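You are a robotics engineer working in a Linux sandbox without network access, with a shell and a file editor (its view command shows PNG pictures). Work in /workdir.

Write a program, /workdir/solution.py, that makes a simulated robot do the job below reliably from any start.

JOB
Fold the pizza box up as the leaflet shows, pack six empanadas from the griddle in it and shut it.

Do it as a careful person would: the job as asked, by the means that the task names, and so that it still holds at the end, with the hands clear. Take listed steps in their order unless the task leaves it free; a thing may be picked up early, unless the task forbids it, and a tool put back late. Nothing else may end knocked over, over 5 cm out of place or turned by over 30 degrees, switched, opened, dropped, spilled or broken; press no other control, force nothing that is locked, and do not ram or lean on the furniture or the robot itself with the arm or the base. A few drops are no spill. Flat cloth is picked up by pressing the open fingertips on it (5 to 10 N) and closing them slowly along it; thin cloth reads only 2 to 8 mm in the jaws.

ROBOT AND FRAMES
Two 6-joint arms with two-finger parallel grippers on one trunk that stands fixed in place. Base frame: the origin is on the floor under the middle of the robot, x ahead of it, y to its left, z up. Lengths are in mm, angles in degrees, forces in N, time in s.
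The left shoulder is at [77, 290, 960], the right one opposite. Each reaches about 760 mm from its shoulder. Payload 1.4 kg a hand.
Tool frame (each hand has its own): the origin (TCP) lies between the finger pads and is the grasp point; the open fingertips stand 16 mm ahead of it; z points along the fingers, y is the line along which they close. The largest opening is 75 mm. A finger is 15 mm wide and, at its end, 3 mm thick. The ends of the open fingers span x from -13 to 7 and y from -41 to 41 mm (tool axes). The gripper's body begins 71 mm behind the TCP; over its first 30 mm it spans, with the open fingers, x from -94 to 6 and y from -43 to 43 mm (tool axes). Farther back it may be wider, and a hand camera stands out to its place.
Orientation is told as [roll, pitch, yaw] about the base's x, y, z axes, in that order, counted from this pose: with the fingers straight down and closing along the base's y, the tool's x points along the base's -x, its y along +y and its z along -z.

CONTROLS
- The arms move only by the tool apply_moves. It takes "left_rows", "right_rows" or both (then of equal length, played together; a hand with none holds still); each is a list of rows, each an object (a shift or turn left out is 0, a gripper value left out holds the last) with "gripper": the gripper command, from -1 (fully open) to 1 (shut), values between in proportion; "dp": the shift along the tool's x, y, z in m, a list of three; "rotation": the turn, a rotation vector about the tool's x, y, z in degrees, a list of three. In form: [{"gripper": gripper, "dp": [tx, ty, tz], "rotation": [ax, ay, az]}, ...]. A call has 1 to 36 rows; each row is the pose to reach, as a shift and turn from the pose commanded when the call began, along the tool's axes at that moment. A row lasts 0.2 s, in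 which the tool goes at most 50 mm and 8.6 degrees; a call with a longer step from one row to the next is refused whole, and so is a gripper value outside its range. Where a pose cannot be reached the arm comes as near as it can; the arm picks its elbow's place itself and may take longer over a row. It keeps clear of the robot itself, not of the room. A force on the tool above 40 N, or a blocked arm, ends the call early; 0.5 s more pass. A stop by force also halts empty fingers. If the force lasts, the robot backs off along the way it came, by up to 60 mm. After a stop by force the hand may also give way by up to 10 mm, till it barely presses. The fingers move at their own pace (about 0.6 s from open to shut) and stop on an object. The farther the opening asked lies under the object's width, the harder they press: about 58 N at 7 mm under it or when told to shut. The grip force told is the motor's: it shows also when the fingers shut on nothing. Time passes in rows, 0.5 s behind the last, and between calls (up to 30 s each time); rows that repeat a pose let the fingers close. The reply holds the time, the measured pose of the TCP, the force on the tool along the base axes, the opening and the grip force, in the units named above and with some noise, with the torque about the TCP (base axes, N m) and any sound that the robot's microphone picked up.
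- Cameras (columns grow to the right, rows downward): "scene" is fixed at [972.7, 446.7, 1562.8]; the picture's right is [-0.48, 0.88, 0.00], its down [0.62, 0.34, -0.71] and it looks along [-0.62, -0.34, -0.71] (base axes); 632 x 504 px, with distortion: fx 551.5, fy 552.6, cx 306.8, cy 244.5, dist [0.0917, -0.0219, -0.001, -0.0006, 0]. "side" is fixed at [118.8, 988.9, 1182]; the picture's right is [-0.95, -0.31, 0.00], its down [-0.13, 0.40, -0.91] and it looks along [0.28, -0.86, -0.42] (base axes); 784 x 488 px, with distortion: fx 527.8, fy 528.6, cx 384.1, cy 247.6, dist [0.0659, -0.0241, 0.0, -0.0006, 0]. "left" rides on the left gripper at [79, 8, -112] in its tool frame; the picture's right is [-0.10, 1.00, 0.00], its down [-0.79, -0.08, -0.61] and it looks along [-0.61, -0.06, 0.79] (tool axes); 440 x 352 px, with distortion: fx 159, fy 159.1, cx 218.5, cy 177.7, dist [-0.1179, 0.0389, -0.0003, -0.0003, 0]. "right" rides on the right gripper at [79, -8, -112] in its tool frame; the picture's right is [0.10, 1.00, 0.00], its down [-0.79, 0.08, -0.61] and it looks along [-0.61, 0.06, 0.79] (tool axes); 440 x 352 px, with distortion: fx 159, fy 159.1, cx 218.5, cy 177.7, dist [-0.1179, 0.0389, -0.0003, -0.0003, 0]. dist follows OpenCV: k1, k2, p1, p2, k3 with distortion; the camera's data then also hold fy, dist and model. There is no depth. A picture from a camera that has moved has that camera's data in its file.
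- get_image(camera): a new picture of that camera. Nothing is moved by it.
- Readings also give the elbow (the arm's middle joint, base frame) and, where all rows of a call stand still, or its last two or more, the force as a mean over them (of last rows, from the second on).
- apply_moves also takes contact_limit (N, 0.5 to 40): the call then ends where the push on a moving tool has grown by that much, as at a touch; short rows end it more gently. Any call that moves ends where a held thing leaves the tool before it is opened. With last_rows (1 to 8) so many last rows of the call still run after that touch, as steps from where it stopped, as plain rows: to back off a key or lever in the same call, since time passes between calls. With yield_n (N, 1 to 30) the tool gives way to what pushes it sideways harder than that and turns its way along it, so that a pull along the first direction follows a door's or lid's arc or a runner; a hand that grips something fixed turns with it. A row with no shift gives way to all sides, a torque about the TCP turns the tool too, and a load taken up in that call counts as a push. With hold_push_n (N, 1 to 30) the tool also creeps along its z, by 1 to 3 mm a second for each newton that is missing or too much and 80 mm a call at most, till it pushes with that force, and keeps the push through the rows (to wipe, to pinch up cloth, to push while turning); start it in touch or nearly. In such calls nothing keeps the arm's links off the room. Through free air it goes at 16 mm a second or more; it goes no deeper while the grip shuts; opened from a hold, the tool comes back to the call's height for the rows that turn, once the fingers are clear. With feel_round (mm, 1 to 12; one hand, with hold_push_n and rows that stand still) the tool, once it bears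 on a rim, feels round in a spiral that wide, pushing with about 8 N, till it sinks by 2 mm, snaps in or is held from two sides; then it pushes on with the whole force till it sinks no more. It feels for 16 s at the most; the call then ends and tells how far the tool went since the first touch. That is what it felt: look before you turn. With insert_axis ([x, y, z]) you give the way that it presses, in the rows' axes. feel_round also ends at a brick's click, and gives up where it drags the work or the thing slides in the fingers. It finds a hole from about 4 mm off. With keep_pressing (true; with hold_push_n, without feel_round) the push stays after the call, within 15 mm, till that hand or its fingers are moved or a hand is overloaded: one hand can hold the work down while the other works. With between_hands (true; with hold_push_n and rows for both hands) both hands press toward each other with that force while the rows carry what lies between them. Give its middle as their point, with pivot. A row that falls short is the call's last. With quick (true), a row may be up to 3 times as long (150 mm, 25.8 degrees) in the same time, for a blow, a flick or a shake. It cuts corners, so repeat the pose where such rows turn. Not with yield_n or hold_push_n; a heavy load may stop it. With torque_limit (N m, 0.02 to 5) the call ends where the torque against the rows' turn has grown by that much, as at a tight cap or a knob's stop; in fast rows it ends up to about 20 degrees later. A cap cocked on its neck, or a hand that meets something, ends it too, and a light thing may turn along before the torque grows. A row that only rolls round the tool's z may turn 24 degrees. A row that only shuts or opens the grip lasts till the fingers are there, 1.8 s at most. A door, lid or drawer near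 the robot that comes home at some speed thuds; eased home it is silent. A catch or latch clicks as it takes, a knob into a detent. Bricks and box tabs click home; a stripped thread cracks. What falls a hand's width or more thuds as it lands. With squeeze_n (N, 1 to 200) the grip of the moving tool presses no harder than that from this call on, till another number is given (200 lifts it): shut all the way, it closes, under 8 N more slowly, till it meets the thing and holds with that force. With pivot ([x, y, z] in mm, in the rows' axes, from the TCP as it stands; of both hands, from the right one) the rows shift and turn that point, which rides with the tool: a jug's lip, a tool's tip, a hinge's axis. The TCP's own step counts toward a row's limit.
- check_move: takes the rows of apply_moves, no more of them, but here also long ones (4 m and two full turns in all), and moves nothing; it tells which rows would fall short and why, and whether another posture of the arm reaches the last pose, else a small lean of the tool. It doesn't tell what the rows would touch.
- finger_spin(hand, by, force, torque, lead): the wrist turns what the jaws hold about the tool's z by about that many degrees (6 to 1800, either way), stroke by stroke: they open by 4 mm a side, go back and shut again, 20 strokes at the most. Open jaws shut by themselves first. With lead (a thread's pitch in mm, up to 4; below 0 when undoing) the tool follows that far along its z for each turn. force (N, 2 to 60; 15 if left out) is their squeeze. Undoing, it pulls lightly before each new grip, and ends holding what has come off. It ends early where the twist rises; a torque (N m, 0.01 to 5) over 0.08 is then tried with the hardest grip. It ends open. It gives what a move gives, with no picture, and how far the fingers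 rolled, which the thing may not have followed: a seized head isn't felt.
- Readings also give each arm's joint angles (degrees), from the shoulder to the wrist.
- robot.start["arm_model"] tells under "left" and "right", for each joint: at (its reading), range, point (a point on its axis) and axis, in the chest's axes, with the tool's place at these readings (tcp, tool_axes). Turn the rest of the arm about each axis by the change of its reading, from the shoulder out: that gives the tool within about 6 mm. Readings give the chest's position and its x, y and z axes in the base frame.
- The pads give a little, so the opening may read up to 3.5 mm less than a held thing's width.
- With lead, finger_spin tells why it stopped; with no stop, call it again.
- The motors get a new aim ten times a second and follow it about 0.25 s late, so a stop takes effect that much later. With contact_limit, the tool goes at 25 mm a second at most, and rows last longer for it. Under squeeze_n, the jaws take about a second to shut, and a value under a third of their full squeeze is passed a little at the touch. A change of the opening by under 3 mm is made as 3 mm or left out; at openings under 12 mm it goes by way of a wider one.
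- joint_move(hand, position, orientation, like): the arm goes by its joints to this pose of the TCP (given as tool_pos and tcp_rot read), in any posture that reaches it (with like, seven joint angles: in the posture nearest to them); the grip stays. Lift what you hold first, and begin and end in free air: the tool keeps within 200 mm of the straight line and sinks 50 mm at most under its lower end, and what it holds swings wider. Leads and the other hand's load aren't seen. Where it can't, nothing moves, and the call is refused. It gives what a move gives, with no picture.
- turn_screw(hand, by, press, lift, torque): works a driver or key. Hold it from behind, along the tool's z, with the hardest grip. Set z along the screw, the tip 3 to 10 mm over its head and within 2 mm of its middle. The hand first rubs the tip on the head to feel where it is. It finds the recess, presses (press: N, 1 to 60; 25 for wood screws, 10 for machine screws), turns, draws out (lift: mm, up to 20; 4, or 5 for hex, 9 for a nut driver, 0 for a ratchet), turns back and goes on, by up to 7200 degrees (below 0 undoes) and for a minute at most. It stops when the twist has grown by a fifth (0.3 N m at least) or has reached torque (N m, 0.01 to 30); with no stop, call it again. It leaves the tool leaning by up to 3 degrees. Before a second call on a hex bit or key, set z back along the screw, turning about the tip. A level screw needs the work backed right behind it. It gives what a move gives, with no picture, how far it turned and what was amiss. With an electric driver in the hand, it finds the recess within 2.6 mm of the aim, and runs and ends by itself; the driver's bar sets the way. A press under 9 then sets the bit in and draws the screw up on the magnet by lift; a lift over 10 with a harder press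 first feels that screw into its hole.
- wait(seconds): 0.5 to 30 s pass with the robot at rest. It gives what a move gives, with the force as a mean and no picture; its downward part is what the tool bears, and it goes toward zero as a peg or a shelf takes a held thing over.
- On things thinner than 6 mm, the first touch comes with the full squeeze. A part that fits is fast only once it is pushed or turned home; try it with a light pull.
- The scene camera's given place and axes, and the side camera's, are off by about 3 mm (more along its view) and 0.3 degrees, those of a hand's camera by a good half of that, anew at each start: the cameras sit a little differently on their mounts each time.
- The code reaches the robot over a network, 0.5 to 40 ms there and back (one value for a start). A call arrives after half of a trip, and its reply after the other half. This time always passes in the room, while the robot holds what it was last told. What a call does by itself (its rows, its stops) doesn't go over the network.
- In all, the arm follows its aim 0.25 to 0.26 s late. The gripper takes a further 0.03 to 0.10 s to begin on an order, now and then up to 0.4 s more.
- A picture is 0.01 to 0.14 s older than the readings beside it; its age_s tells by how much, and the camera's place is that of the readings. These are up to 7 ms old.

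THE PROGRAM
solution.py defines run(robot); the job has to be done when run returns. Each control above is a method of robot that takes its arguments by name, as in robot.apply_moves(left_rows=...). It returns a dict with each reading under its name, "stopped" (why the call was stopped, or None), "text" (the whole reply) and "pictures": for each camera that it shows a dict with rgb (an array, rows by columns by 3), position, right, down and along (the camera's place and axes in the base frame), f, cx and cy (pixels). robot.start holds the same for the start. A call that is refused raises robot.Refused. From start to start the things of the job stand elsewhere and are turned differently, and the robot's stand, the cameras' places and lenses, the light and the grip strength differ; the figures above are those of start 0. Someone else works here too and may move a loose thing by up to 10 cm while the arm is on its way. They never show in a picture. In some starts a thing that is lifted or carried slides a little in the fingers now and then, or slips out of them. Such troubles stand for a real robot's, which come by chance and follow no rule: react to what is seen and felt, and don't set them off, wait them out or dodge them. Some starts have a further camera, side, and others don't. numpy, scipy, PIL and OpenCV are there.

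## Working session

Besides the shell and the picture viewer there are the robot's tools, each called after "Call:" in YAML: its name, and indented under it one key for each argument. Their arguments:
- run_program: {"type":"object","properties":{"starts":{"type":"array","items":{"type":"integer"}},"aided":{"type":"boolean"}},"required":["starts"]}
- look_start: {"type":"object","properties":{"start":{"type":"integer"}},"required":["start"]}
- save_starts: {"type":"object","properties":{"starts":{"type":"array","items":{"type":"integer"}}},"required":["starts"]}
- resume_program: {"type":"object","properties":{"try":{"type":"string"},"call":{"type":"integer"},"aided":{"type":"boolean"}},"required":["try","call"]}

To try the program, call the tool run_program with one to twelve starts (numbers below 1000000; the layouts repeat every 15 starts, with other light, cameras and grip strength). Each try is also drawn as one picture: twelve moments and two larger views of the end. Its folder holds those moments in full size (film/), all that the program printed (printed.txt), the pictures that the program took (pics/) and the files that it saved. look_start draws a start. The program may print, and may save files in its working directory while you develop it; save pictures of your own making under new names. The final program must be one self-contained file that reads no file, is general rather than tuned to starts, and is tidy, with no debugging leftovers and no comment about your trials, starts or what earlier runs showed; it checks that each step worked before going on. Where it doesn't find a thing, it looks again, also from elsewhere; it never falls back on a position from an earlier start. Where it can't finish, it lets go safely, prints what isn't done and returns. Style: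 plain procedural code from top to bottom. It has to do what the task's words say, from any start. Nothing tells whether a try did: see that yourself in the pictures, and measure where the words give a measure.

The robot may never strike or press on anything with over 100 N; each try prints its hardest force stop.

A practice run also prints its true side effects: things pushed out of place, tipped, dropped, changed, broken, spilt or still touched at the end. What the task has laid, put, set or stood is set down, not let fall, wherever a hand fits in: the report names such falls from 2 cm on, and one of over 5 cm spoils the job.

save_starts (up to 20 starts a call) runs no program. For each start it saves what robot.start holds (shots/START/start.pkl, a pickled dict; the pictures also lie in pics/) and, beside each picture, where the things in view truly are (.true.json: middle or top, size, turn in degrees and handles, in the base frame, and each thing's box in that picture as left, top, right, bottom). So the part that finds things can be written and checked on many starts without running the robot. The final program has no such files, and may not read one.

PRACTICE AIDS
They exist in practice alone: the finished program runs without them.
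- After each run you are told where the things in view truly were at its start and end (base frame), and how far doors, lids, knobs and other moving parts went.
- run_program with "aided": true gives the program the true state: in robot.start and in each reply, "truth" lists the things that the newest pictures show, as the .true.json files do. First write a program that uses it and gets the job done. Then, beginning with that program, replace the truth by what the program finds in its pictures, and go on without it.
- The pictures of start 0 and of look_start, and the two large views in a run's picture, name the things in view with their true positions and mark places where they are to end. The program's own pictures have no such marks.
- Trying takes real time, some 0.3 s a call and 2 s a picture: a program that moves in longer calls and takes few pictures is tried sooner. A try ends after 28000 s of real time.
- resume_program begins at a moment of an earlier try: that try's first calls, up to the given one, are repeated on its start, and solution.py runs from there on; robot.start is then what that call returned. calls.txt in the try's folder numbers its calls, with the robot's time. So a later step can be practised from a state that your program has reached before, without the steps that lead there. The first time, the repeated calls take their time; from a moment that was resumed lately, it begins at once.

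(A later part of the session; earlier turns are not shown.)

```bash
cd /workdir && cat dev/base.py dev/ex.py
```

```text
import numpy as np, pickle
from scipy.spatial.transform import Rotation as Rot
np.set_printoptions(precision=1,suppress=True,linewidth=200)
R0=np.diag([-1.,1,-1])
def rpy2R(r): return Rot.from_euler('xyz',r,degrees=True).as_matrix()@R0
def R2rpy(R): return Rot.from_matrix(R@R0.T).as_euler('xyz',degrees=True)
def rx(a): a=np.radians(a);c,s=np.cos(a),np.sin(a);return np.array([[1,0,0],[0,c,-s],[0,s,c]])
def ry(a): a=np.radians(a);c,s=np.cos(a),np.sin(a);return np.array([[c,0,s],[0,1,0],[-s,0,c]])
def rz(a): a=np.radians(a);c,s=np.cos(a),np.sin(a);return np.array([[c,-s,0],[s,c,0],[0,0,1]])
SG={'left':-1,'right':1}
LO=np.array([-148,-88,2,-88,2,-118.]);HI=np.array([173,118,175,88,178,118.])
def fk(h,q,full=False):
    m=SG[h]; A=rz(m*q[0]); sh=np.array([60,-300*m,960.])+A@[20,0,0]
    el=sh+A@ry(q[1])@[0,0,264]; wr=el+A@ry(q[1]+q[2]-13.75)@[0,0,252.2]
    B=A@ry(q[1]+q[2]+q[3]); W=wr+B@[0,0,74]
    R=B@rx(m*(q[4]-90))@rz(m*q[5]); p=W+R@[44,0,166.3]
    return (p,R,sh,el,wr,W,A,B) if full else (p,R)
def ik(h,p,R):
    m=SG[h]; W=p-R@[44,0,166.3]; d=W-[60,-300*m,960.]
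    az=np.degrees(np.arctan2(d[1],d[0])); L=rz(-az)@R
    z=L[:,2]; b=-np.degrees(np.arcsin(np.clip(z[1],-1,1))); a=np.degrees(np.arctan2(z[0],z[2]))%360
    M=(ry(a)@rx(b)).T@L; c=np.degrees(np.arctan2(M[1,0],M[0,0]))
    r=np.hypot(d[0],d[1])-20-74*np.sin(np.radians(a)); zz=d[2]-74*np.cos(np.radians(a))
    D=np.hypot(r,zz); ce=(D*D-264**2-252.2**2)/(2*264*252.2)
    ce=min(ce,1)
    e=np.arccos(max(ce,-1)); q2=np.degrees(np.arctan2(r,zz)-np.arctan2(252.2*np.sin(e),264+252.2*np.cos(e)))
    q3=np.degrees(e)+13.75
    return np.array([m*az,q2,q3,a-q2-q3,90+m*b,m*c])
def margin(h,p,R):
    q=ik(h,np.array(p,float),R)
    if q is None: return -99
    return min((q-LO).min(),(HI-q).min(),q[2]-25)
def joints(r,h): return np.array(r[h+'_joint angles'])[[0,1,3,4,5,6]]
def pose(r,h): return np.array(r[h+'_tool_pos']),rpy2R(r[h+'_tcp_rot'])
cmd={};S={}
def init(robot):
    S['robot']=robot; S['r']=robot.start; S['log']=[]
    for h in('left','right'): cmd[h]=pose(robot.start,h)
def rows_for(h,way,step,turn):
    p0,Ra=cmd[h]; out=[]; pa,Rl=p0,Ra
    for w in way:
        p,R=np.array(w[0],float),w[1]; g=w[2] if len(w)>2 else None
        rv=Rot.from_matrix(Rl.T@R).as_rotvec()
        n=int(max(1,np.ceil(np.linalg.norm(p-pa)/step),np.ceil(np.degrees(np.linalg.norm(rv))/turn)))
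        for i in range(1,n+1):
            out.append((pa+(p-pa)*i/n,Rl@Rot.from_rotvec(rv*i/n).as_matrix(),g))
        pa,Rl=p,R
    return out
def play(ways,step=30,turn=7,quiet=False,per=36,**kw):
    seq={h:rows_for(h,w,step,turn) for h,w in ways.items()}
    n=max(len(s) for s in seq.values())
    for s in seq.values(): s+= [s[-1]]*(n-len(s))
    for k in range(0,n,per):
        arg={}
        for h,s in seq.items():
            p0,Ra=cmd[h]; rows=[]
            for p,R,g in s[k:k+per]:
                row=dict(dp=(Ra.T@(p-p0)/1000).tolist(),rotation=Rot.from_matrix(Ra.T@R).as_rotvec(degrees=True).tolist())
                if g is not None: row['gripper']=float(g)
                rows.append(row)
            arg[h+'_rows']=rows; cmd[h]=s[k:k+per][-1][:2]
        r=S['r']=S['robot'].apply_moves(**arg,**kw)
        if r['stopped'] or 'out of reach' in r['text']:
            for h in seq: cmd[h]=pose(r,h)
            break
    S.setdefault('all',[]).append((dict(cmd),{k:v for k,v in r.items() if k not in('pictures',)}))
    if not quiet:
        for h in seq:
            p,R=pose(r,h)
            print(h[0],'cmd',cmd[h][0],'err',p-cmd[h][0],np.degrees(Rot.from_matrix(R@cmd[h][1].T).as_rotvec()),'F',r[h+'_wrist_force'],'w',r[h+'_gripper_width'],r[h+'_grasp_force'],[l for l in r['text'].split('\n') if 'sound' in l or 'hear' in l])
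    return r
def go(h,p,R,g=None,**kw): return play({h:[(p,R,g)]},**kw)
def snap(c,tag=''):
    r=S['robot'].get_image(camera=c)
    S['log'].append(dict(tag=tag,cam=c,pic=r['pictures'][c],r={k:v for k,v in S['r'].items() if k!='pictures'},truth=r.get('truth'),cmd=dict(cmd)))
    return r['pictures'][c]
def save(): pickle.dump(S['log'],open('log.pkl','wb')); pickle.dump(S.get('all'),open('all.pkl','wb'))
KP=np.array([80,80,80,10,10,10.])
def jac(h,q):
    p,R,sh,el,wr,W,A,Bm=fk(h,q,True); m=SG[h]
    ax=[(np.array([60,-300*m,960.]),m*np.array([0,0,1.])),(sh,A[:,1]),(el,A[:,1]),(wr,A[:,1]),(W,m*Bm[:,0]),(W,m*R[:,2])]
    return np.array([np.r_[np.cross(a,(p-o)/1000),a] for o,a in ax]).T
def loaded(h,p,R,F,M):
    q=ik(h,p,R); d=np.degrees(jac(h,q).T@np.r_[F,M]/KP); return fk(h,q+d*min(1,11/max(abs(d).max(),1e-6)))
def wrench(h):
    q=ik(h,*pose(S['r'],h)); return np.linalg.solve(jac(h,q).T,KP*np.radians(ik(h,*cmd[h])-q))
import re
def play(ways,step=30,turn=7,quiet=False,per=36,kappa=.7,**kw):
    seq={h:rows_for(h,w,step,turn) for h,w in ways.items()}
    n=max(len(s) for s in seq.values())
    for s in seq.values(): s+= [s[-1]]*(n-len(s))
    k=0; tries=0
    while k<n:
        arg={}; m=min(per,n-k); lead=0
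        for h,s in seq.items(): lead=max(lead,len(rows_for(h,s[k:k+1],45,8)))
        m=min(m,37-lead)
        for h,s in seq.items():
            p0,Ra=cmd[h]; rows=[]; p1,R1,g1=s[k]; rv=Rot.from_matrix(Ra.T@R1).as_rotvec()
            for p,R,g in [(p0+(p1-p0)*i/lead,Ra@Rot.from_rotvec(rv*i/lead).as_matrix(),g1) for i in range(1,lead)]+s[k:k+m]:
                row=dict(dp=(Ra.T@(p-p0)/1000).tolist(),rotation=Rot.from_matrix(Ra.T@R).as_rotvec(degrees=True).tolist())
                if g is not None: row['gripper']=float(g)
                rows.append(row)
            arg[h+'_rows']=rows; cmd[h]=s[k+m-1][:2]
        r=S['r']=S['robot'].apply_moves(**arg,**kw)
        if r['stopped'] and 'left the tool' in r['stopped'] and tries<8 and S.get('goon',1):
            tries+=1; j=max(0,int(re.search(r'row (\d+)',r['stopped']).group(1))-lead); print('   (left the tool, row %d)'%(k+j))
            for h in cmd:
                if h not in seq: seq[h]=[(*cmd[h],None)]*n
                F=FF.get(h) if h in ways else None; cmd[h]=pose(r,h) if F is None else loaded(h,*pose(r,h),kappa*F[0],kappa*F[1])
            k+=j; continue
        if r['stopped'] or 'out of reach' in r['text']:
            for h in (cmd if r['stopped'] else seq): cmd[h]=pose(r,h)
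            break
        k+=m
    S.setdefault('all',[]).append((dict(cmd),{k:v for k,v in r.items() if k not in('pictures',)}))
    return r
FF={}
import sys
from cal6 import *
import base,clear
from geo import boxpose
LOG=open('log.txt','w',buffering=1)
import builtins
def plog(*a): builtins.print(*a,file=LOG)
base.print=plog
B={}
class Far(Exception): pass
SHORT={'left side':'LS','right side':'RS','left front ear':'LFE','right front ear':'RFE','left back ear':'LBE','right back ear':'RBE','front wall':'FW','wall top':'WT','inner wall':'IW','back wall':'BW','lid':'LID','left lid wing':'LW','right lid wing':'RW'}
def state(tag=''):
    T=S['r']['truth']; b=[t for t in T if t['name']=='pizza box']
    plog('  >',tag,'t',S['r']['clock'],(b[0]['centre'],b[0]['yaw'],b[0]['tilt']) if b else None,' '.join('%s=%.0f'%(SHORT.get(t['name'][10:],t['name'][10:]),t['now']) for t in T if 'now' in t))
def setbox(c=None,yaw=None):
    if c is None:
        T={t['name']:t for t in S['r']['truth']}; P=[];Q=[]
        for n,uv in(('',(0,0)),(' left side',(-101.5,0)),(' right side',(101.5,0)),(' front wall',(0,-101.5)),(' back wall',(0,101.5))):
            t=T.get('pizza box'+n)
            if t: P.append(uv);Q.append(t.get('pivot',t['centre'])[:2])
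        if T.get('pizza box back wall',{'now':0})['now']<1 and T.get('pizza box lid',{'now':0})['now']<1:
            for n,uv in((' lid',(0,154)),(' lid flap',(0,346))):
                t=T.get('pizza box'+n)
                if t: P.append(uv);Q.append(t['pivot'][:2])
        if len(P)<2: plog('nobox'); return
        P=np.array(P,float)@[1,1j];Q=np.array(Q)@[1,1j]; a=np.angle(((Q-Q.mean())*np.conj(P-P.mean())).sum())
        if abs(P-P.mean()).max()<60 and 'pizza box' in T: a=np.radians(T['pizza box']['yaw'])
        z=Q.mean()-P.mean()*np.exp(1j*a); c=[z.real,z.imag]; yaw=np.degrees(a)
    B['c']=np.array([c[0],c[1],740.]);B['R']=rz(yaw)
def ori(psi,roll=0,pitch=0): return rz(psi)@rx(roll)@ry(pitch)@R0
def W(h,tip,R,w=None,f=0,g=None,F=None,F2=None):
    "tip: box coords of pad tip of finger f (+1/-1, 0 middle) at opening w"
    Rw=B['R']@R; p=B['c']+B['R']@np.array(tip,float)-Rw@[0,f*(w or 0)/2,16]
    a,A=reading(h,p,Rw)
    if margin(h,a,A)<0: plog('MARGIN',h,np.round(tip),ik(h,a,A)); raise Far()
    FF[h]=None
    if F is not None:
        Fa=B['R']@np.array(F,float); Fb=B['R']@np.array(F2 if F2 is not None else [0,0,0],float)
        FF[h]=(Fa+Fb,(np.cross(Rw@[0,f*(w or 0)/2,16],Fa)+np.cross(Rw@[0,-f*(w or 0)/2,16],Fb))/1000); a,A=loaded(h,a,A,*FF[h])
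    if margin(h,a,A)<0: plog('MARGIN',h,np.round(tip),ik(h,a,A)); raise Far()
    return a,A,(g if g is not None else None if w is None else 1-w/37.5)
def tips(h):
    p,R=true(h); w=S['r'][h+'_gripper_width']
    plog('    tips',h[0],*[(p+R@[0,f*w/2,16]-B['c'])@B['R'] for f in(-1,1)])
def mv(h,*ws,tag=None,**kw):
    r=play({h:[W(h,*w) for w in ws]},quiet=True,**kw); brief([h],tag); chk(r); return r
def mv2(wl,wr,tag='',**kw):
    r=play({'left':[W('left',*w) for w in wl],'right':[W('right',*w) for w in wr]},quiet=True,**kw); brief(['left','right'],tag); chk(r); return r
PREV={}
def chk(r):
    if 'out of reach' in r['text'] or (r['stopped'] and 'left the tool' not in r['stopped']): raise Far()
def brief(hs,tag=''):
    r=S['r']; s=str(tag)+': '
    for h in hs:
        p,R=true(h); w=r[h+'_gripper_width']; t=[(p+R@[0,f*w/2,16]-B['c'])@B['R'] for f in(-1,1)]
        s+='%s %s%s F%s w%.0f/%.1f '%(h[0],t[0].round().astype(int),t[1].round().astype(int) if w>3 else '',(wrench(h)[:3]@B['R']).round().astype(int),w,r[h+'_grasp_force'])
    g=clear.gap(*[clear.balls(h,*pose(r,h)) for h in('left','right')])
    if g<40: s+='GAP%.0f '%g
    now={}; angle('')
    for t in r['truth']:
        if t['name']=='pizza box': now['box']='%.0f,%.0f,%.0f/%.0f/%.0f'%(*t['centre'],t['yaw'],t['tilt'])
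        if 'now' in t: now[SHORT.get(t['name'][10:],t['name'][10:])]=int(round(t['now']))
    if r['stopped'] or 'out of reach' in r['text']: tag=tag or ''
    if tag is None: return
    s+=' '.join('%s=%s'%(k,v) for k,v in now.items() if PREV.get(k,0)!=v); PREV.update(now)
    if tag!=None: plog(s,*[l.replace('approached as far as the arm can','')[:130] for l in r['text'].split('\n') if l and not l.startswith(('stops so far','clock','left_','right_','chest','left joints','right joints'))])
def wait(t,tag=None):
    S['r']=S['robot'].wait(seconds=t); brief([],tag)
def boxnow():
    b=[t for t in S['r']['truth'] if t['name']=='pizza box'][0]; return (np.array(b['centre'])-B['c'])@B['R']
def drag(h,at,d,psi=0,z=-3):
    at=np.array(at,float); d=np.array(d,float); R=ori(psi)
    mv(h,([*at,100],R,75),([*at,12],R,75)); mv(h,([*at,z],R,75),step=4)
    c=at.copy()
    for i in range(8):
        e=d-boxnow()[:2]
        if np.linalg.norm(e)<2.5: break
        c=c+e; mv(h,([*c,z],R,75),step=10)
    p,_=true(h); t=(p-B['c'])@B['R']
    mv(h,([t[0],t[1],z],R,75)); mv(h,([t[0],t[1],100],R,75)); snap(h); wait(.5); setbox()
ANG={}
def angle(name):
    for t in S['r']['truth']:
        if 'now' in t: ANG[t['name'][10:]]=t['now']
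    return ANG.get(name,0)
class Counted:
    def __init__(s,r,n=0): s.r=r; s.n=n; s.start=r.start; s.Refused=r.Refused
    def __getattr__(s,k):
        def f(**a): s.n+=1; return getattr(s.r,k)(**a)
        return f
HOLD={}
def begin(robot,name=None):
    init(Counted(robot))
    if name is None: setbox(); return
    d=pickle.load(open('/workdir/dev/marks/%s.pkl'%name,'rb')); S['robot'].n=d['n']
    for a,b in zip((cmd,B,HOLD,ANG,PREV),d['s']): a.update(b)
def mark(name):
    import os
    plog('MARK',name,os.getcwd()[-11:],S['robot'].n); pickle.dump(dict(n=S['robot'].n,s=(cmd,B,HOLD,ANG,PREV)),open('/workdir/dev/marks/%s.pkl'%name,'wb'))
```

```bash
cd /workdir && cat dev/f3.py
```

```text
from f2 import *
def grab3(f,al=55,D=6,sq=45,dw=7):
    h,O,o,L=f.h,f.O,f.o,f.L; t0=angle(f.name); s=min(26,L*sin(t0)-1); plog('--- grab3',f.name,t0,s)
    X=lambda t: L*cos(t)+1.5*sin(t); Zt=lambda t: 1.5+L*sin(t)-1.5*cos(t)-s; Wd=lambda t: s*cos(t)/sin(t)+3/sin(t)
    w0=min(75,Wd(t0)+18); low=Zt(t0)<4; r0=-2.3*low
    mv(h,(f.P(X(t0)+8,70),O(0),w0,o),squeeze_n=sq)
    mv(h,(f.P(X(t0)+8,Zt(t0)+10),O(r0),w0,o),(f.P(X(t0)+8,Zt(t0)),O(r0),w0,o,None,low*3*Z),step=15,tag='in')
    ts=np.degrees(np.arctan2(s,np.linspace(s/np.tan(np.radians(t0)),0,11)))
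    way=[(f.P(X(t),Zt(t)),O(0),Wd(t),o,G(Wd(t)-3) if t<89 else 1,(D if low else 2)*Z) for t in ts]
    mv(h,*way,way[-1],tag='th90')
    r=L-s; T=lambda t,r=r: f.P(r*cos(t)+1.5*sin(t),1.5+r*sin(t)-1.5*cos(t))
    if al:
        way=[(T(90+a),O(a),3,o,1,3*Z) for a in np.linspace(0,al,9)]
        mv(h,*way[1:],tag='rolled',turn=8); snap(h); wait(dw,'dwell'); mv(h,*way[-2::-1],tag='back',turn=8)
    mv(h,(f.P(10,r),O(0),60),(f.P(12,r),O(0),60),(f.P(20,75),O(0),60),step=20); snap(h); wait(.5,'rest'); setbox()
def wing(f,al=55):
    plog('=====',f.name)
    for i in range(7):
        a=angle(f.name)
        if a>70: break
        try: crack4(f) if a<9 else grab3(f,al*(a>28))
        except Far: recover(f.h)
def shove(x,y,yaw,h='left',su=1,v=60):
    P=np.array([101.5*su,v,28.]); R=ori(-90)
    mv(h,(P+[0,0,70],R,40),squeeze_n=30); mv(h,(P,R,40),*[(P,R,3,0,1)]*5,tag='grip')
    d=(np.array([x,y,740])-B['c'])@B['R']; a=yaw-np.degrees(np.arctan2(B['R'][1,0],B['R'][0,0]))
    P=d+rz(a)@P; R=rz(a)@R
    mv(h,(P,R,3,0,1),*[(P,R,3,0,1)]*2,*[(P,R,40)]*3,(P+[0,0,80],R,40),step=15,tag='moved'); snap(h); wait(.5,'shoved'); setbox()
def empanadas(): return [t for t in S['r']['truth'] if t['name']=='empanada']
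def pack1(e,uv,p=-30,sq=4):
    h='right'; yaw=np.degrees(np.arctan2(B['R'][1,0],B['R'][0,0])); c=(np.array(e['centre'])-B['c'])@B['R']; a=(e['yaw']-yaw+90)%180-90
    R=ori(a,0,p); o=rz(a)@[4,0,0]; P=np.array([c[0],c[1],10.])+o
    mv(h,(P+[0,0,90],R,62),squeeze_n=sq); snap(h); mv(h,(P,R,62),step=15,tag='down'); mv(h,(P,R,0,0,1),tag='shut'); mv(h,(P,R,0,0,1),tag='shut2')
    mv(h,(P+[0,0,90],R,0,0,1),step=20,tag='up'); snap(h); w=S['r'][h+'_gripper_width']
    R=ori(0,0,p); P=np.array([uv[0]+4,uv[1],10.])
    mv(h,(P+[0,0,90],R,0,0,1),tag='over'); snap(h); mv(h,(P,R,0,0,1),step=12,tag='set'); mv(h,*[(P,R,w+10)]*3,(P+[0,0,90],R,w+10),step=15,tag='off'); snap(h)
    plog([(((np.array(t['centre'])-B['c'])@B['R']).round().tolist(),t['yaw'],t['tilt']) for t in empanadas() if t['centre'][1]>-50])
def squeeze(f,top=160,a=56,r=35,D=10,dw=6,rmax=32,sq=14):
    "inner tip stands on the panel, outer finger folds the flap over"
    h,O,o,L=f.h,f.O,f.o,f.L; t0=angle(f.name); plog('--- squeeze',f.name,t0)
    def geom(t,a):
        T=np.array([r*cos(t)+1.5*sin(t)+a,r*sin(t)-1.5*cos(t)-1.5]); E=np.array([L*cos(t)+1.5*sin(t)+a,L*sin(t)-1.5*cos(t)-1.5])
        rho=min(np.degrees(np.arctan2(T[1],T[0])),rmax,max(0,t-45)*.7); c=np.array([cos(rho),sin(rho)])
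        return rho,max(E@c,T@c)
    a=min(a,75-6-L*cos(t0)); rho,w=geom(t0,a); P=f.P(-a,3); plog('a',a)
    mv(h,(P+[0,0,67],O(rho),75,-o),squeeze_n=sq)
    mv(h,(P+[0,0,10],O(rho),75,-o),(P-[0,0,1],O(rho),75,-o),(P-[0,0,1],O(rho),75,-o,None,D*Z),step=15,tag='land')
    way=[]
    for t in np.linspace(t0,top,16):
        rho,w=geom(t,a); N=-f.d*sin(t)-Z*cos(t); F=N*5*min(1,(t-t0)/30)
        way.append((P,O(rho),min(w,75),-o,None,D*Z-F*[1,1,0],F))
    for k in range(0,16,4): mv(h,*way[k:k+4],tag='%d'%np.linspace(t0,top,16)[k+3],turn=8.5)
    snap(h); wait(dw,'dwell')
    mv(h,*[(*w[:5],D*Z) for w in way[-2:4:-2]],(P,O(20),75,-o,None,D*Z),(P,O(20),75,-o),(P+[0,0,75],O(10),75,-o),turn=8.5); snap(h); wait(.5,'rest'); setbox()
def lidpt(b,l,s,n=0,u=0):
    "point s along the lid, n off its outer face"
    t=b+l; return np.array([u,101.5+52.5*cos(b)+s*cos(t)+n*sin(t),1.5+52.5*sin(b)+s*sin(t)-n*cos(t)])
def liftlid(top=55,u=0):
    h='left'; P=lambda t: lidpt(t*.75,t*.25,192,-20,u)
    mv(h,(P(0)+[0,0,80],ori(0),40),squeeze_n=25); mv(h,(P(0),ori(0),40),*[(P(0),ori(0),3,0,1)]*5,tag='grip')
    ts=np.linspace(0,top,9); way=[(P(t),ori(0,t*.9),3,0,1,1.2*np.array([0,-sin(t),cos(t)])) for t in ts]
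    for k in(1,5): mv(h,*way[k:k+4],tag='%d'%ts[k+3],step=25); snap('side'); wait(.5,'')
    wait(5,'dwell')
    mv(h,*[w[:5] for w in way[7:4:-1]],tag='back'); a=way[5]
    mv(h,*[(a[0],a[1],50)]*3,(a[0]-a[1][:,2]*50,a[1],50),(a[0]+[0,0,80],ori(0),50),step=20); snap('side'); wait(.5,'rest')
def show(t=''):
    snap('side'); wait(.5,t)
def liftlid(top=50,u=0,p=-20):
    h='left'; P=lambda t: lidpt(t*.55,t*.45,192,-22,u); O=lambda t: ori(0,min(t*.85,40),p)
    mv(h,(P(0)+[0,0,80],O(0),40),squeeze_n=25); mv(h,(P(0),O(0),40),*[(P(0),O(0),3,0,1)]*5,tag='grip')
    ts=np.linspace(0,top,9); way=[(P(t),O(t),3,0,1,1.2*np.array([0,-sin(t),cos(t)])) for t in ts]
    mv(h,*way[1:],tag='top',step=25); show(); wait(4,'dwell')
    mv(h,*[w[:5] for w in way[7:2:-1]],tag='back'); a=way[3]
    mv(h,*[(a[0],a[1],50)]*3,(a[0]-a[1][:,2]*50,a[1],50),(a[0]+[0,0,80],O(0),50),step=20); show('rest')
def raiselid(u=0,p=-20):
    h='left'; b,l=angle('back wall'),angle('lid'); O=lambda lam: ori(0,-lam,p)
    def E(b,l,lam,s=22): return lidpt(b,l,193,2,u)+s*np.array([0,-sin(lam),-cos(lam)])+3*np.array([0,cos(lam),-sin(lam)])
    mv(h,(E(b,l,40)+[0,45,80],O(40),0),squeeze_n=200); mv(h,(E(b,l,40)+[0,30,0],O(40),0),(E(b,l,40)+[0,5,0],O(40),0),tag='behind')
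    for a in((20,20,40),(35,25,30),(55,30,20)):
        mv(h,(E(*a),O(a[2]),0,0,None,1.5*np.array([0,-1,0])),step=20,tag=str(a)); show()
def shutlid(u=0,p=0):
    h='left'; R=ori(0,0,p)
    for a in((72,33),(85,40),(88,55),(88,68),(88,78),(90,86),(90,90)):
        t=sum(a); s=150; F=np.interp(t,[150,180],[1.5,6])*np.array([0,-sin(t),cos(t)])
        mv(h,(lidpt(*a,s,3,u),R,0,0,None,F),step=15,tag=str(a)); show()
    wait(8,'dwell'); snap('scene')
    mv(h,(lidpt(90,90,150,2,u),R,0),(lidpt(90,90,150,100,u),R,0),step=10); show('rest'); wait(5,'later')
def show(t=''):
    snap('side'); snap('scene'); wait(.5,t)
def holdfront(u=-20,p=-25):
    h='right'; R=ori(0,0,p); P=np.array([u,-98,33.])
    mv(h,(P+[0,0,70],R,34),squeeze_n=200); mv(h,(P,R,34),*[(P,R,10,0,1)]*4,(P,R,10,0,1,4*Z),tag='front held',step=20); HOLD[h]=(P,R)
def dropfront():
    h='right'; P,R=HOLD.pop(h); mv(h,*[(P,R,34)]*3,(P+[0,0,45],R,34),(P+[0,-150,90],R,34),step=20)
def liftlid(top=62,u=0,p=-25):
    h='left'; P=lambda t: lidpt(t*.85,t*.15,192,-22,u); O=lambda t: ori(0,min(t*.95,55),p)
    mv(h,(P(0)+[0,0,80],O(0),40),squeeze_n=25); mv(h,(P(0),O(0),40),*[(P(0),O(0),3,0,1)]*5,tag='grip')
    ts=np.linspace(0,top,9); way=[(P(t),O(t),3,0,1,1.2*np.array([0,-sin(t),cos(t)])+2*min(1,t/15)*np.array([0,cos(t),sin(t)])) for t in ts]
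    mv(h,*way[1:],tag='top',step=25); show(); wait(4,'dwell')
    mv(h,*[w[:5] for w in way[7:3:-1]],tag='back'); a=way[4]
    mv(h,*[(a[0],a[1],50)]*3,(a[0]-a[1][:,2]*50,a[1],50),(a[0]+[0,0,80],O(0),50),step=20); show('rest')
def raiselid(b=27,l=3,u=0,s=140):
    h='left'; O=lambda t: rz(0)@ori(0,-max(0,min(68,108-t)),-max(12,min(38,(108-t)*.6)))
    P=lidpt(b,l,s,8,u); R=O(b+l); d=R[:,2]
    mv(h,(P-d*110+[60,0,120],O(60),0),squeeze_n=200); mv(h,(P-d*110,R,0),(P,R,0),tag='behind')
    for a in((45,10),(65,14),(82,18),(90,25),(90,38)):
        t=sum(a); mv(h,(lidpt(*a,s,3,u),O(t),0,0,None,1.6*np.array([0,-sin(t),cos(t)])),step=20,tag=str(a)); show()
def shutlid(u=0,p=0,s=140):
    h='left'; R=ori(0,0,p)
    for a in((88,50),(86,62),(85,72),(85,82),(90,86),(90,90)):
        t=sum(a); F=np.interp(t,[150,180],[2,8])*np.array([0,-sin(t),cos(t)])
        mv(h,(lidpt(*a,s,2,u),R,0,0,None,F),step=15,tag=str(a)); show()
    wait(8,'dwell')
    mv(h,(lidpt(90,90,s,2,u),R,0),(lidpt(90,90,s,100,u),R,0),step=10); show('rest'); wait(5,'later')
def pack1(e,uv,p=-30,sq=4,w=39):
    h='right'; yaw=np.degrees(np.arctan2(B['R'][1,0],B['R'][0,0])); c=(np.array(e['centre'])-B['c'])@B['R']; a=(e['yaw']-yaw+90)%180-90
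    R=ori(a,0,p); o=rz(a)@[4,0,0]; P=np.array([c[0],c[1],7.])+o
    mv(h,(P+[0,0,70],R,62),squeeze_n=sq); mv(h,(P,R,62),step=15); mv(h,*[(P,R,w)]*6,tag='shut'); snap(h)
    mv(h,(P+[0,0,66],R,w),step=20,tag='up'); snap(h)
    R=ori(0,0,p); P=np.array([uv[0]+4,uv[1],7.])
    mv(h,(P+[0,0,66],R,w)); mv(h,(P,R,w),step=12,tag='set'); mv(h,*[(P,R,w+12)]*3,(P+[0,0,80],R,w+12),step=15); snap(h)
def holdfront(u=-35,p=-36):
    h='right'; R=ori(0,0,p); P=np.array([u,-98,33.])
    mv(h,(P+[0,0,70],R,34),squeeze_n=200); mv(h,(P,R,34),*[(P,R,10,0,1)]*4,(P,R,10,0,1,4*Z),tag='front held',step=20); HOLD[h]=(P,R)
def raiselid(b=12,l=0,u=30):
    h='left'; O=lambda lam: ori(0,-lam,-12-lam*.4)
    def E(b,l,lam,s=30):
        R=O(lam); return lidpt(b,l,193,2,u)+s*R[:,2]+4*R[:,1]
    mv(h,(E(b,l,55)+[0,75,90],O(55),0),squeeze_n=200); mv(h,(E(b,l,55)+[0,60,0],O(55),0),(E(b,l,55)+[0,10,0],O(55),0),tag='behind')
    for a in((25,5,55,35),(45,10,48,45),(65,14,35,55),(82,18,20,60),(90,25,8,60)):
        t=a[0]+a[1]; P=E(*a) if t<70 else lidpt(a[0],a[1],140,4,u)
        mv(h,(P,O(a[2]),0,0,None,1.5*np.array([0,-sin(t),cos(t)])),step=20,tag=str(a)); show()
def dropfront():
    h='right'; P,R=HOLD.pop(h); mv(h,*[(P,R,34)]*3,(P+[-15,0,30],R,34),(P+[-15,-150,60],R,34),step=20)
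def shutlid(u=30,p=-12,s=140):
    h='left'; R=ori(0,0,p)
    for a in((90,38),(88,50),(86,62),(85,72),(85,82),(90,86),(90,90)):
        t=sum(a); F=np.interp(t,[150,180],[2,8])*np.array([0,-sin(t),cos(t)])
        mv(h,(lidpt(*a,s,2,u),R,0,0,None,F),step=15,tag=str(a)); show()
    wait(8,'dwell')
    mv(h,(lidpt(90,90,s,2,u),R,0),(lidpt(90,90,s,100,u),R,0),step=10); show('rest'); wait(5,'later')
def pack1(e,uv,p=-30,sq=3,w=39):
    h='right'; yaw=np.degrees(np.arctan2(B['R'][1,0],B['R'][0,0])); c=(np.array(e['centre'])-B['c'])@B['R']; a=(e['yaw']-yaw+90)%180-90
    R=ori(a,0,p); o=rz(a)@[4,0,0]; P=np.array([c[0],c[1],7.])+o
    mv(h,(P+[0,0,70],R,62),squeeze_n=sq); mv(h,(P,R,62),step=15); F=[]
    for w in(48,44.8,41.6,38.4):
        mv(h,*[(P,R,w)]*4); F+=[S['r'][h+'_gripper_width'],S['r'][h+'_grasp_force']]
        if F[-1]>2: break
    mv(h,(P+[0,0,66],R,w),step=20); plog(F,S['r'][h+'_gripper_width'],S['r'][h+'_grasp_force'],S['r'][h+'_wrist_force'])
    R=ori(0,0,p); P=np.array([uv[0]+4,uv[1],7.])
    mv(h,(P+[0,0,66],R,w)); mv(h,(P,R,w),step=12); mv(h,*[(P,R,w+12)]*3,(P+[0,0,80],R,w+12),step=15)
```

```bash
cd /workdir && cat dev/f2.py dev/cal6.py dev/model.py dev/clear.py
```

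```text
from front import *
import model as M
def hingelift(top=30,v=50):
    h='left'; plog('--- hingelift'); sg=angle('right side'); P=np.array([101.5,v,20.]); H=np.array([0,-101.5,1.5])
    R=ry(-8)@ori(-90); mv(h,(P+[0,0,70],R,50),squeeze_n=40); mv(h,(P,R,50),*[(P,R,3,0,1)]*5,tag='grip')
    way=[(H+rx(t)@(P-H),rx(t)@R,3,0,1,np.array([0,0,3*min(1,t/12)])) for t in np.linspace(0,top,9)]
    mv(h,*way,tag='up'); snap(h); wait(4,'dw'); mv(h,*[w[:5] for w in way[::-1]],tag='down')
    mv(h,*[(P,R,50)]*3,(P+[0,0,80],R,50)); snap(h); wait(.5,'rest'); setbox()
def C(t1,f,r=36):
    t=t1+f; k=np.clip((f-20)/70,0,1); a=np.array([-cos(t1),sin(t1)])*51.2+[0,1.5]; w=t1+min(f,90)
    return a+6.6*np.array([-cos(w),sin(w)])+r*np.array([-cos(t),sin(t)])-3.5*np.array([sin(t),cos(t)])
def sweep(u=-10,p=-28):
    h='right'; plog('--- sweep'); O=lambda l: ori(0,l,p); t0=angle('front wall'); zt=1.7+6*sin(-p)*cos(45)
    def E(t,s=18): return FP(-108*cos(t)+s*sin(45)-5,max(zt,108*sin(t)-s*cos(45)),u)
    mv(h,(FP(-128,70,u),O(45),0),squeeze_n=60); mv(h,(FP(-128,zt+2,u),O(45),0),(E(t0),O(45),0),step=12,tag='in')
    N=lambda t: np.array([0,sin(t),cos(t)])
    mv(h,*[(E(t),O(45),0,0,None,N(t)*3*min(1,(t-t0)/12)) for t in np.linspace(t0,45,6)],step=8,tag='45'); snap(h)
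    def way(t1,f,l,w,F,F2=None): return (FP(*C(t1,f),u),O(l),w,1,None,F*N(t1+f),F2)
    for i,a in enumerate(((58,10,45,0,3),(72,10,45,0,3),(88,12,45,15,3.5),(92,30,45,30,5),(92,50,42,42,5.5),(91,70,36,48,5.5),(90,90,30,48,5.5))):
        track(h,[way(*a)],'%d/%d'%a[:2],step=8,reset=i==0,gain=.5); snap(h)
    snap('side'); mark('roll')
    for f,l,D,Fv in((105,24,7,1),(120,18,8,2),(135,12,8,3),(150,6,7,4),(165,0,5,4)):
        U=C(90,f,32); w=(U[0]+2)/cos(l)
        track(h,[(FP(*U,u),O(l),w,1,None,D*Z,[0,Fv,0])],tag='phi%d'%f,step=4,turn=3,gain=.5); snap(h)
    snap('side')
    mv(h,*[(FP(8,24,u),O(0),10,1,1,3*Z,[0,1,0])]*5,tag='shut'); snap(h); snap('side')
    mv(h,*[(FP(20,20,u),O(0),40,1)]*3,tag='open'); mv(h,(FP(20,100,u),O(0),40,1)); snap(h); snap('side'); wait(.5,'rest')
def hold2(h,uv,t,psi,F=20,w=0):
    R=leanR(h,[*uv,3],t,psi); z=3+6*abs(R[2,0])+(w/2+1)*abs(R[2,1]); HOLD[h]=(uv,R,z,w)
    mv(h,([*uv,90],R,w),squeeze_n=200); mv(h,([*uv,z+12],R,w),([*uv,z-1],R,w),([*uv,z-2],R,w),([*uv,z-2],R,w,0,None,F*Z/3),([*uv,z-2],R,w,0,None,F*Z),step=15,tag='held')
def hingelift(top=30,v=50,D=20):
    h='left'; plog('--- hingelift'); P=np.array([101.5,v,20.]); H=np.array([0,-101.5,1.5])
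    R=ry(-1)@ori(-90); mv(h,(P+[0,0,70],R,50),squeeze_n=25); mv(h,(P,R,50),*[(P,R,3,0,1)]*5,tag='grip')
    way=[(H+rx(t)@(P-H),ry(-t/6)@rx(t*.8)@R,3,0,1,np.array([0,0,3*min(1,t/12)])) for t in np.linspace(0,top,9)]
    mv(h,*way,tag='up'); snap(h); wait(4,'dw'); mv(h,*[w[:5] for w in way[:2:-1]],tag='down'); letgo2('right')
    mv(h,*[w[:5] for w in way[2::-1]],(P,R,3,0,1,D*Z),tag='pressed',squeeze_n=200)
def nudge(f,top=100):
    h,O,o=f.h,f.O,f.o; r=36; T=lambda t: f.P(r*cos(t)+1.5*sin(t),1.5+r*sin(t)-1.5*cos(t))
    mv(h,(f.P(30,80),O(0),0)); mv(h,(f.P(30,35),O(0),0),(T(top)+3*f.d,O(0),0,0,None,-2*f.d),step=10,tag='nudged'); mv(h,(f.P(30,35),O(0),0),(f.P(30,90),O(0),0),step=10); wait(.5,'rest')
def sweep(u=-10,p=-28):
    h='right'; plog('--- sweep'); O=lambda l: ori(0,l,p); t0=angle('front wall'); zt=1.7+6*sin(-p)*cos(45)
    def E(t,s=18): return FP(-108*cos(t)+s*sin(45)-5,max(zt,108*sin(t)-s*cos(45)),u)
    mv(h,(FP(-128,70,u),O(45),0),squeeze_n=60); mv(h,(FP(-128,zt+2,u),O(45),0),(E(t0),O(45),0),step=12,tag='in')
    N=lambda t: np.array([0,sin(t),cos(t)])
    mv(h,*[(E(t),O(45),0,0,None,N(t)*3*min(1,(t-t0)/12)) for t in np.linspace(t0,45,6)],step=8,tag='45'); snap(h)
    def way(t1,f,l,w,F,F2=None): return (FP(*C(t1,f),u),O(l),w,1,None,F*N(t1+f),F2)
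    for i,a in enumerate(((58,10,45,0,3),(72,10,45,0,3),(88,12,45,15,3.5),(90,30,45,30,5),(90,50,42,42,5.5),(90,70,36,48,5.5),(90,90,30,48,5.5))):
        track(h,[way(*a)],'%d/%d'%a[:2],step=8,reset=i==0,gain=.5); snap(h); a[1]>20 and (snap('side'),wait(.5,''))
    mark('roll')
    for f,l,D,Fv in((105,24,7,1),(120,18,8,2),(135,12,8,3),(150,6,7,4),(165,0,5,4)):
        U=C(90,f,32); w=(U[0]+2)/cos(l)
        e=track(h,[(FP(*U,u),O(l),w,1,None,D*Z,[0,Fv,0])],tag='phi%d'%f,step=4,turn=3,gain=.5); snap(h)
        if e[2]>20: raise Far()
    snap('side')
    mv(h,*[(FP(8,24,u),O(0),10,1,1,3*Z,[0,1,0])]*5,tag='shut'); snap(h); snap('side')
    mv(h,*[(FP(20,20,u),O(0),40,1)]*3,tag='open'); mv(h,(FP(20,100,u),O(0),40,1)); snap(h); snap('side'); wait(.5,'rest')
def lock(u=-10,p=-28):
    h='right'; O=lambda l: ori(0,l,p); way=[]
    for f,l,D,Fv,r in((105,24,7,1,32),(120,18,7,2,35),(135,12,7,3,39),(150,5,6,4,43)):
        U=C(90,f,r); w=(U[0]+2)/cos(l); way.append((FP(*U,u),O(l),w,1,None,D*Z,[0,Fv,0]))
    mv(h,*way,step=6,turn=3,tag='150')
    mv(h,(FP(28,6,u),O(0),31,1,None,6*Z,[0,2,0]),step=6,tag='low')
    mv(h,*[(FP(8,6,u),O(0),10,1,1,2*Z,[0,1,0])]*6,tag='shut',squeeze_n=200); snap(h); snap('side')
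    mv(h,*[(FP(20,10,u),O(0),34,1)]*3,tag='open'); mv(h,(FP(20,100,u),O(0),34,1)); snap(h); snap('side'); wait(.5,'rest')
def lock(u=-10,p=-28):
    h='right'; O=lambda l: ori(0,l,p)
    def way(f,l,D,Fv,r):
        U=C(90,f,r); w=(U[0]+2)/cos(l); return (FP(*U,u),O(l),w,1,None,D*Z,[0,Fv,0])
    mv(h,way(100,15,7,2,38),way(110,0,8,4,42),step=6,turn=4,tag='110')
    mv(h,way(122,-3,10,5,43),way(135,-3,12,5,44),step=6,tag='135')
    for D in(13,17,21):
        mv(h,(FP(29,6,u),O(-3),32,1,None,D*Z,[0,5,0]),step=6,tag='low')
        if tipnow(h,1)[2]<10: break
    mv(h,(FP(29,6,u),O(-3),32,1,None,3*Z,[0,5,0]),*[(FP(8,6,u),O(0),10,1,1,0*Z,[0,3,0])]*6,tag='shut',squeeze_n=200,step=8); snap(h); snap('side')
    mv(h,*[(FP(20,10,u),O(0),34,1)]*3,tag='open'); mv(h,(FP(20,100,u),O(0),34,1)); snap(h); snap('side'); wait(.5,'rest')
from base import *
from scipy.optimize import least_squares
def grav(h,q):
    p,R,sh,el,wr,W,A,B=fk(h,q,True); ms=[((sh+el)/2,1.3),((el+wr)/2,1.0),((wr+W)/2,0.8),(W+R@[0,0,70],0.9)]
    return np.array([sum(np.cross(c-o,[0,0,-m*9.81e-3])@ax for c,m in ms[k:]) for o,ax,k in((sh,A[:,1],0),(el,A[:,1],1),(wr,A[:,1],2),(W,B[:,0]*SG[h],3))])
def model(h,pt,Rt,x):
    q=ik(h,pt,Rt); q2=q+x[:6]; q2[1:5]+=grav(h,q)*x[6:10]
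    p,R=fk(h,q2); p=p+R@x[10:13]; R=R@Rot.from_rotvec(x[13:16],degrees=True).as_matrix()
    Q=Rot.from_rotvec(x[19:22],degrees=True).as_matrix(); return Q@(p-[400,150,743])+[400,150,743]+x[16:19],Q@R
def fitmodel(D,h):
    dd=[d for d in D if d['h']==h]
    def res(x):
        o=[]
        for d in dd:
            p,R=model(h,d['pt'],d['Rt'],x); o.append(np.r_[p-d['ph'],4*Rot.from_matrix(R@d['Rh'].T).as_rotvec(degrees=True)])
        return np.r_[np.ravel(o),x*0.2]
    return least_squares(res,np.zeros(22)).x
if __name__=='__main__':
    D=pickle.load(open('../runs/003_start6/cal.pkl','rb'))
    pickle.dump({h:fitmodel(D,h) for h in('left','right')},open('x6.pkl','wb'))
else:
    X=pickle.load(open('/workdir/dev/x6.pkl','rb'))
    def true(h,r=None): return model(h,*pose(r or S['r'],h),X[h])
    def reading(h,p,R):
        a,A=np.array(p,float),R
        for _ in range(3):
            b,B=model(h,a,A,X[h]); a=a+p-b; A=R@B.T@A
        return a,A
import numpy as np
from scipy.spatial.transform import Rotation as Rot
def rect(a,b,c,d): return [(a,c),(b,c),(b,d),(a,d)]
# name: parent, pivot, axis, convex outline in the flat blank
PAN={'B':(None,(0,0),(1,0),rect(-101.5,101.5,-101.5,101.5)),
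 'FW':('B',(0,-101.5),(-1,0),rect(-101.5,101.5,-152.7,-101.5)),
 'WT':('FW',(0,-152.7),(-1,0),rect(-99.5,99.5,-159.3,-152.7)),
 'IW':('WT',(0,-159.3),(-1,0),[(-96.5,-209.5),(96.5,-209.5),(99,-159.3),(-99,-159.3)]),
 'BW':('B',(0,101.5),(1,0),rect(-101.5,101.5,101.5,154)),
 'LID':('BW',(0,154),(1,0),rect(-97.1,97.1,154,346)),
 'LF':('LID',(0,346),(1,0),[(-92,346),(92,346),(81,390.3),(-81,390.3)])}
for n,s in(('R',1),('L',-1)):
    m=lambda P:[(s*u,v) for u,v in P]
    PAN[n+'S']=('B',(s*101.5,0),(0,-s),m(rect(101.5,153.3,-98.2,98.2)))
    for e,t in(('F',-1),('B',1)):
        PAN[n+e+'E']=(n+'S',(s*128,t*98.2),(t,0),m([(u,t*v) for u,v in((104.5,98.2),(151.5,98.2),(151.5,138),(141.5,158.5),(104.5,158.5))]))
    PAN[n+'W']=('LID',(s*97.1,250),(0,-s),m([(97.1,157),(114,166),(125,178),(133,190),(141,207),(141,324),(97.1,342)]))
def frames(A):
    "each panel's (R,t): box point = R@flat point+t; flat points have z=0 at mid thickness"
    F={'B':(np.eye(3),np.array([0,0,1.5]))}
    for n,(par,pv,ax,_) in PAN.items():
        if par is None: continue
        Q=Rot.from_rotvec(np.array([*ax,0.])*np.radians(A.get(n,0))).as_matrix(); p=np.array([*pv,0.]); R,t=F[par]
        F[n]=(R@Q,t+R@(p-Q@p))
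    return F
EDG={}
for n,v in PAN.items():
    P=np.array(v[3],float); d=np.roll(P,-1,0)-P; N=np.c_[d[:,1],-d[:,0]]/np.linalg.norm(d,axis=1)[:,None]
    N*=np.sign(((P-P.mean(0))*N).sum(1))[:,None]; EDG[n]=(N,(N*P).sum(1))
def dist(P,F,n):
    R,t=F[n]; q=(P-t)@R; N,c=EDG[n]; a=(q[:,:2]@N.T-c).max(1); b=abs(q[:,2])-1.5
    return np.hypot(np.maximum(a,0),np.maximum(b,0))+np.minimum(np.maximum(a,b),0)
def hand(w):
    "surface points in the tool frame, from the middle of the fingertips"
    P=[]
    for s in np.arange(0,88,2.):
        x0=np.interp(s,[0,16,44,66],[-6,-20,-50,-94]); th=np.interp(s,[0,16,71],[3,7,22])
        for x in np.linspace(x0,6,max(3,int((6-x0)/5))):
            for f in(-1,1):
                for y in(0,th*np.interp(x,[-20,0],[.6,1])): P.append([x,f*min(w/2+y,max(43,w/2+3+s*.25)),-s])
    for x in np.linspace(-94,6,11):
        for y in np.linspace(-43,43,9):
            for z in(-87,-102,-117): P.append([x,y,z])
    for d in np.array(np.meshgrid(*[[-22,0,22]]*3)).reshape(3,-1).T: P.append(np.array([79,0,-128])+d)
    return np.array(P)
def near(tip,R,w,A,skip=(),f=0):
    P=np.array(tip)+(hand(w)-[0,f*w/2,0])@R.T; F=frames(A)
    return min((dist(P,F,n).min(),n) for n in PAN if n not in skip)
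from base import *
import re
from scipy.optimize import least_squares
HP=np.array([[-80,30,-75],[-80,-30,-75],[-5,30,-80],[-5,-30,-80],[-44,0,-120],[-44,0,-166],[79,0,-112],[30,0,-130],[-10,0,-10],[-35,0,-45.]]); HI_=[0,0,0,0,1,1,2,3,4,4]
def balls(h,p,R):
    p,R,sh,el,wr,W,A,Bm=fk(h,ik(h,p,R),True)
    return np.r_[p+HP@R.T,[W+70*Bm[:,0],W+35*Bm[:,0],wr],[wr+(el-wr)*s for s in(.2,.4,.6,.8,1)]]
KIND=np.array(HI_+[5,5,6]+[7]*5)
RAD=np.array([25,45,25,12,25,40,45,40.])
def gap(a,b,r=RAD): r=r[KIND]; return (np.linalg.norm(a[...,:,None,:]-b[...,None,:,:],axis=-1)-r[:,None]-r).min((-1,-2))
def shelf(P,r=RAD,y=(155,855,790)):
    d=np.stack([P[...,0]-y[0],P[...,2]-y[1],y[2]-P[...,2],abs(P[...,1])-440],-1)
    return (np.linalg.norm(np.maximum(d,0),axis=-1)+np.minimum(d.max(-1),0)-r[KIND]).min(-1)
if __name__=='__main__':
    O=pickle.load(open('../runs/035_start6/chk.pkl','rb')); A=[];Sh=[];SN=[]
    for W,t in O:
        m=[(int(k),w) for k,w in re.findall(r'\(row (\d+): ([^;]*);',t)]
        k,w=min(m) if m else (32,'')
        if k==1: continue
        mid=lambda h:balls(h,(W[h][k-2][0]+W[h][min(k-1,30)][0])/2,W[h][0][1])
        if len(W)==2:
            if 'other arm' in w: A.append([mid('left'),mid('right')])
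        else: (Sh if 'body' in w else SN).append(mid('left'))
    A,Sh,SN=map(np.array,(A,Sh,SN))
    res=lambda z: np.r_[gap(A[:,0],A[:,1],z[:8]),shelf(Sh,z[:8],z[8:]),np.minimum(shelf(SN,z[:8],z[8:]),0),(z-np.r_[RAD,155,855,790])*.1]
    z=least_squares(res,np.r_[RAD,155,855,790],loss='soft_l1',f_scale=4).x
    print(z.round(),np.percentile(gap(A[:,0],A[:,1],z[:8]),[2,16,50,84,98]),np.percentile(shelf(Sh,z[:8],z[8:]),[2,16,50,84,98]))
```

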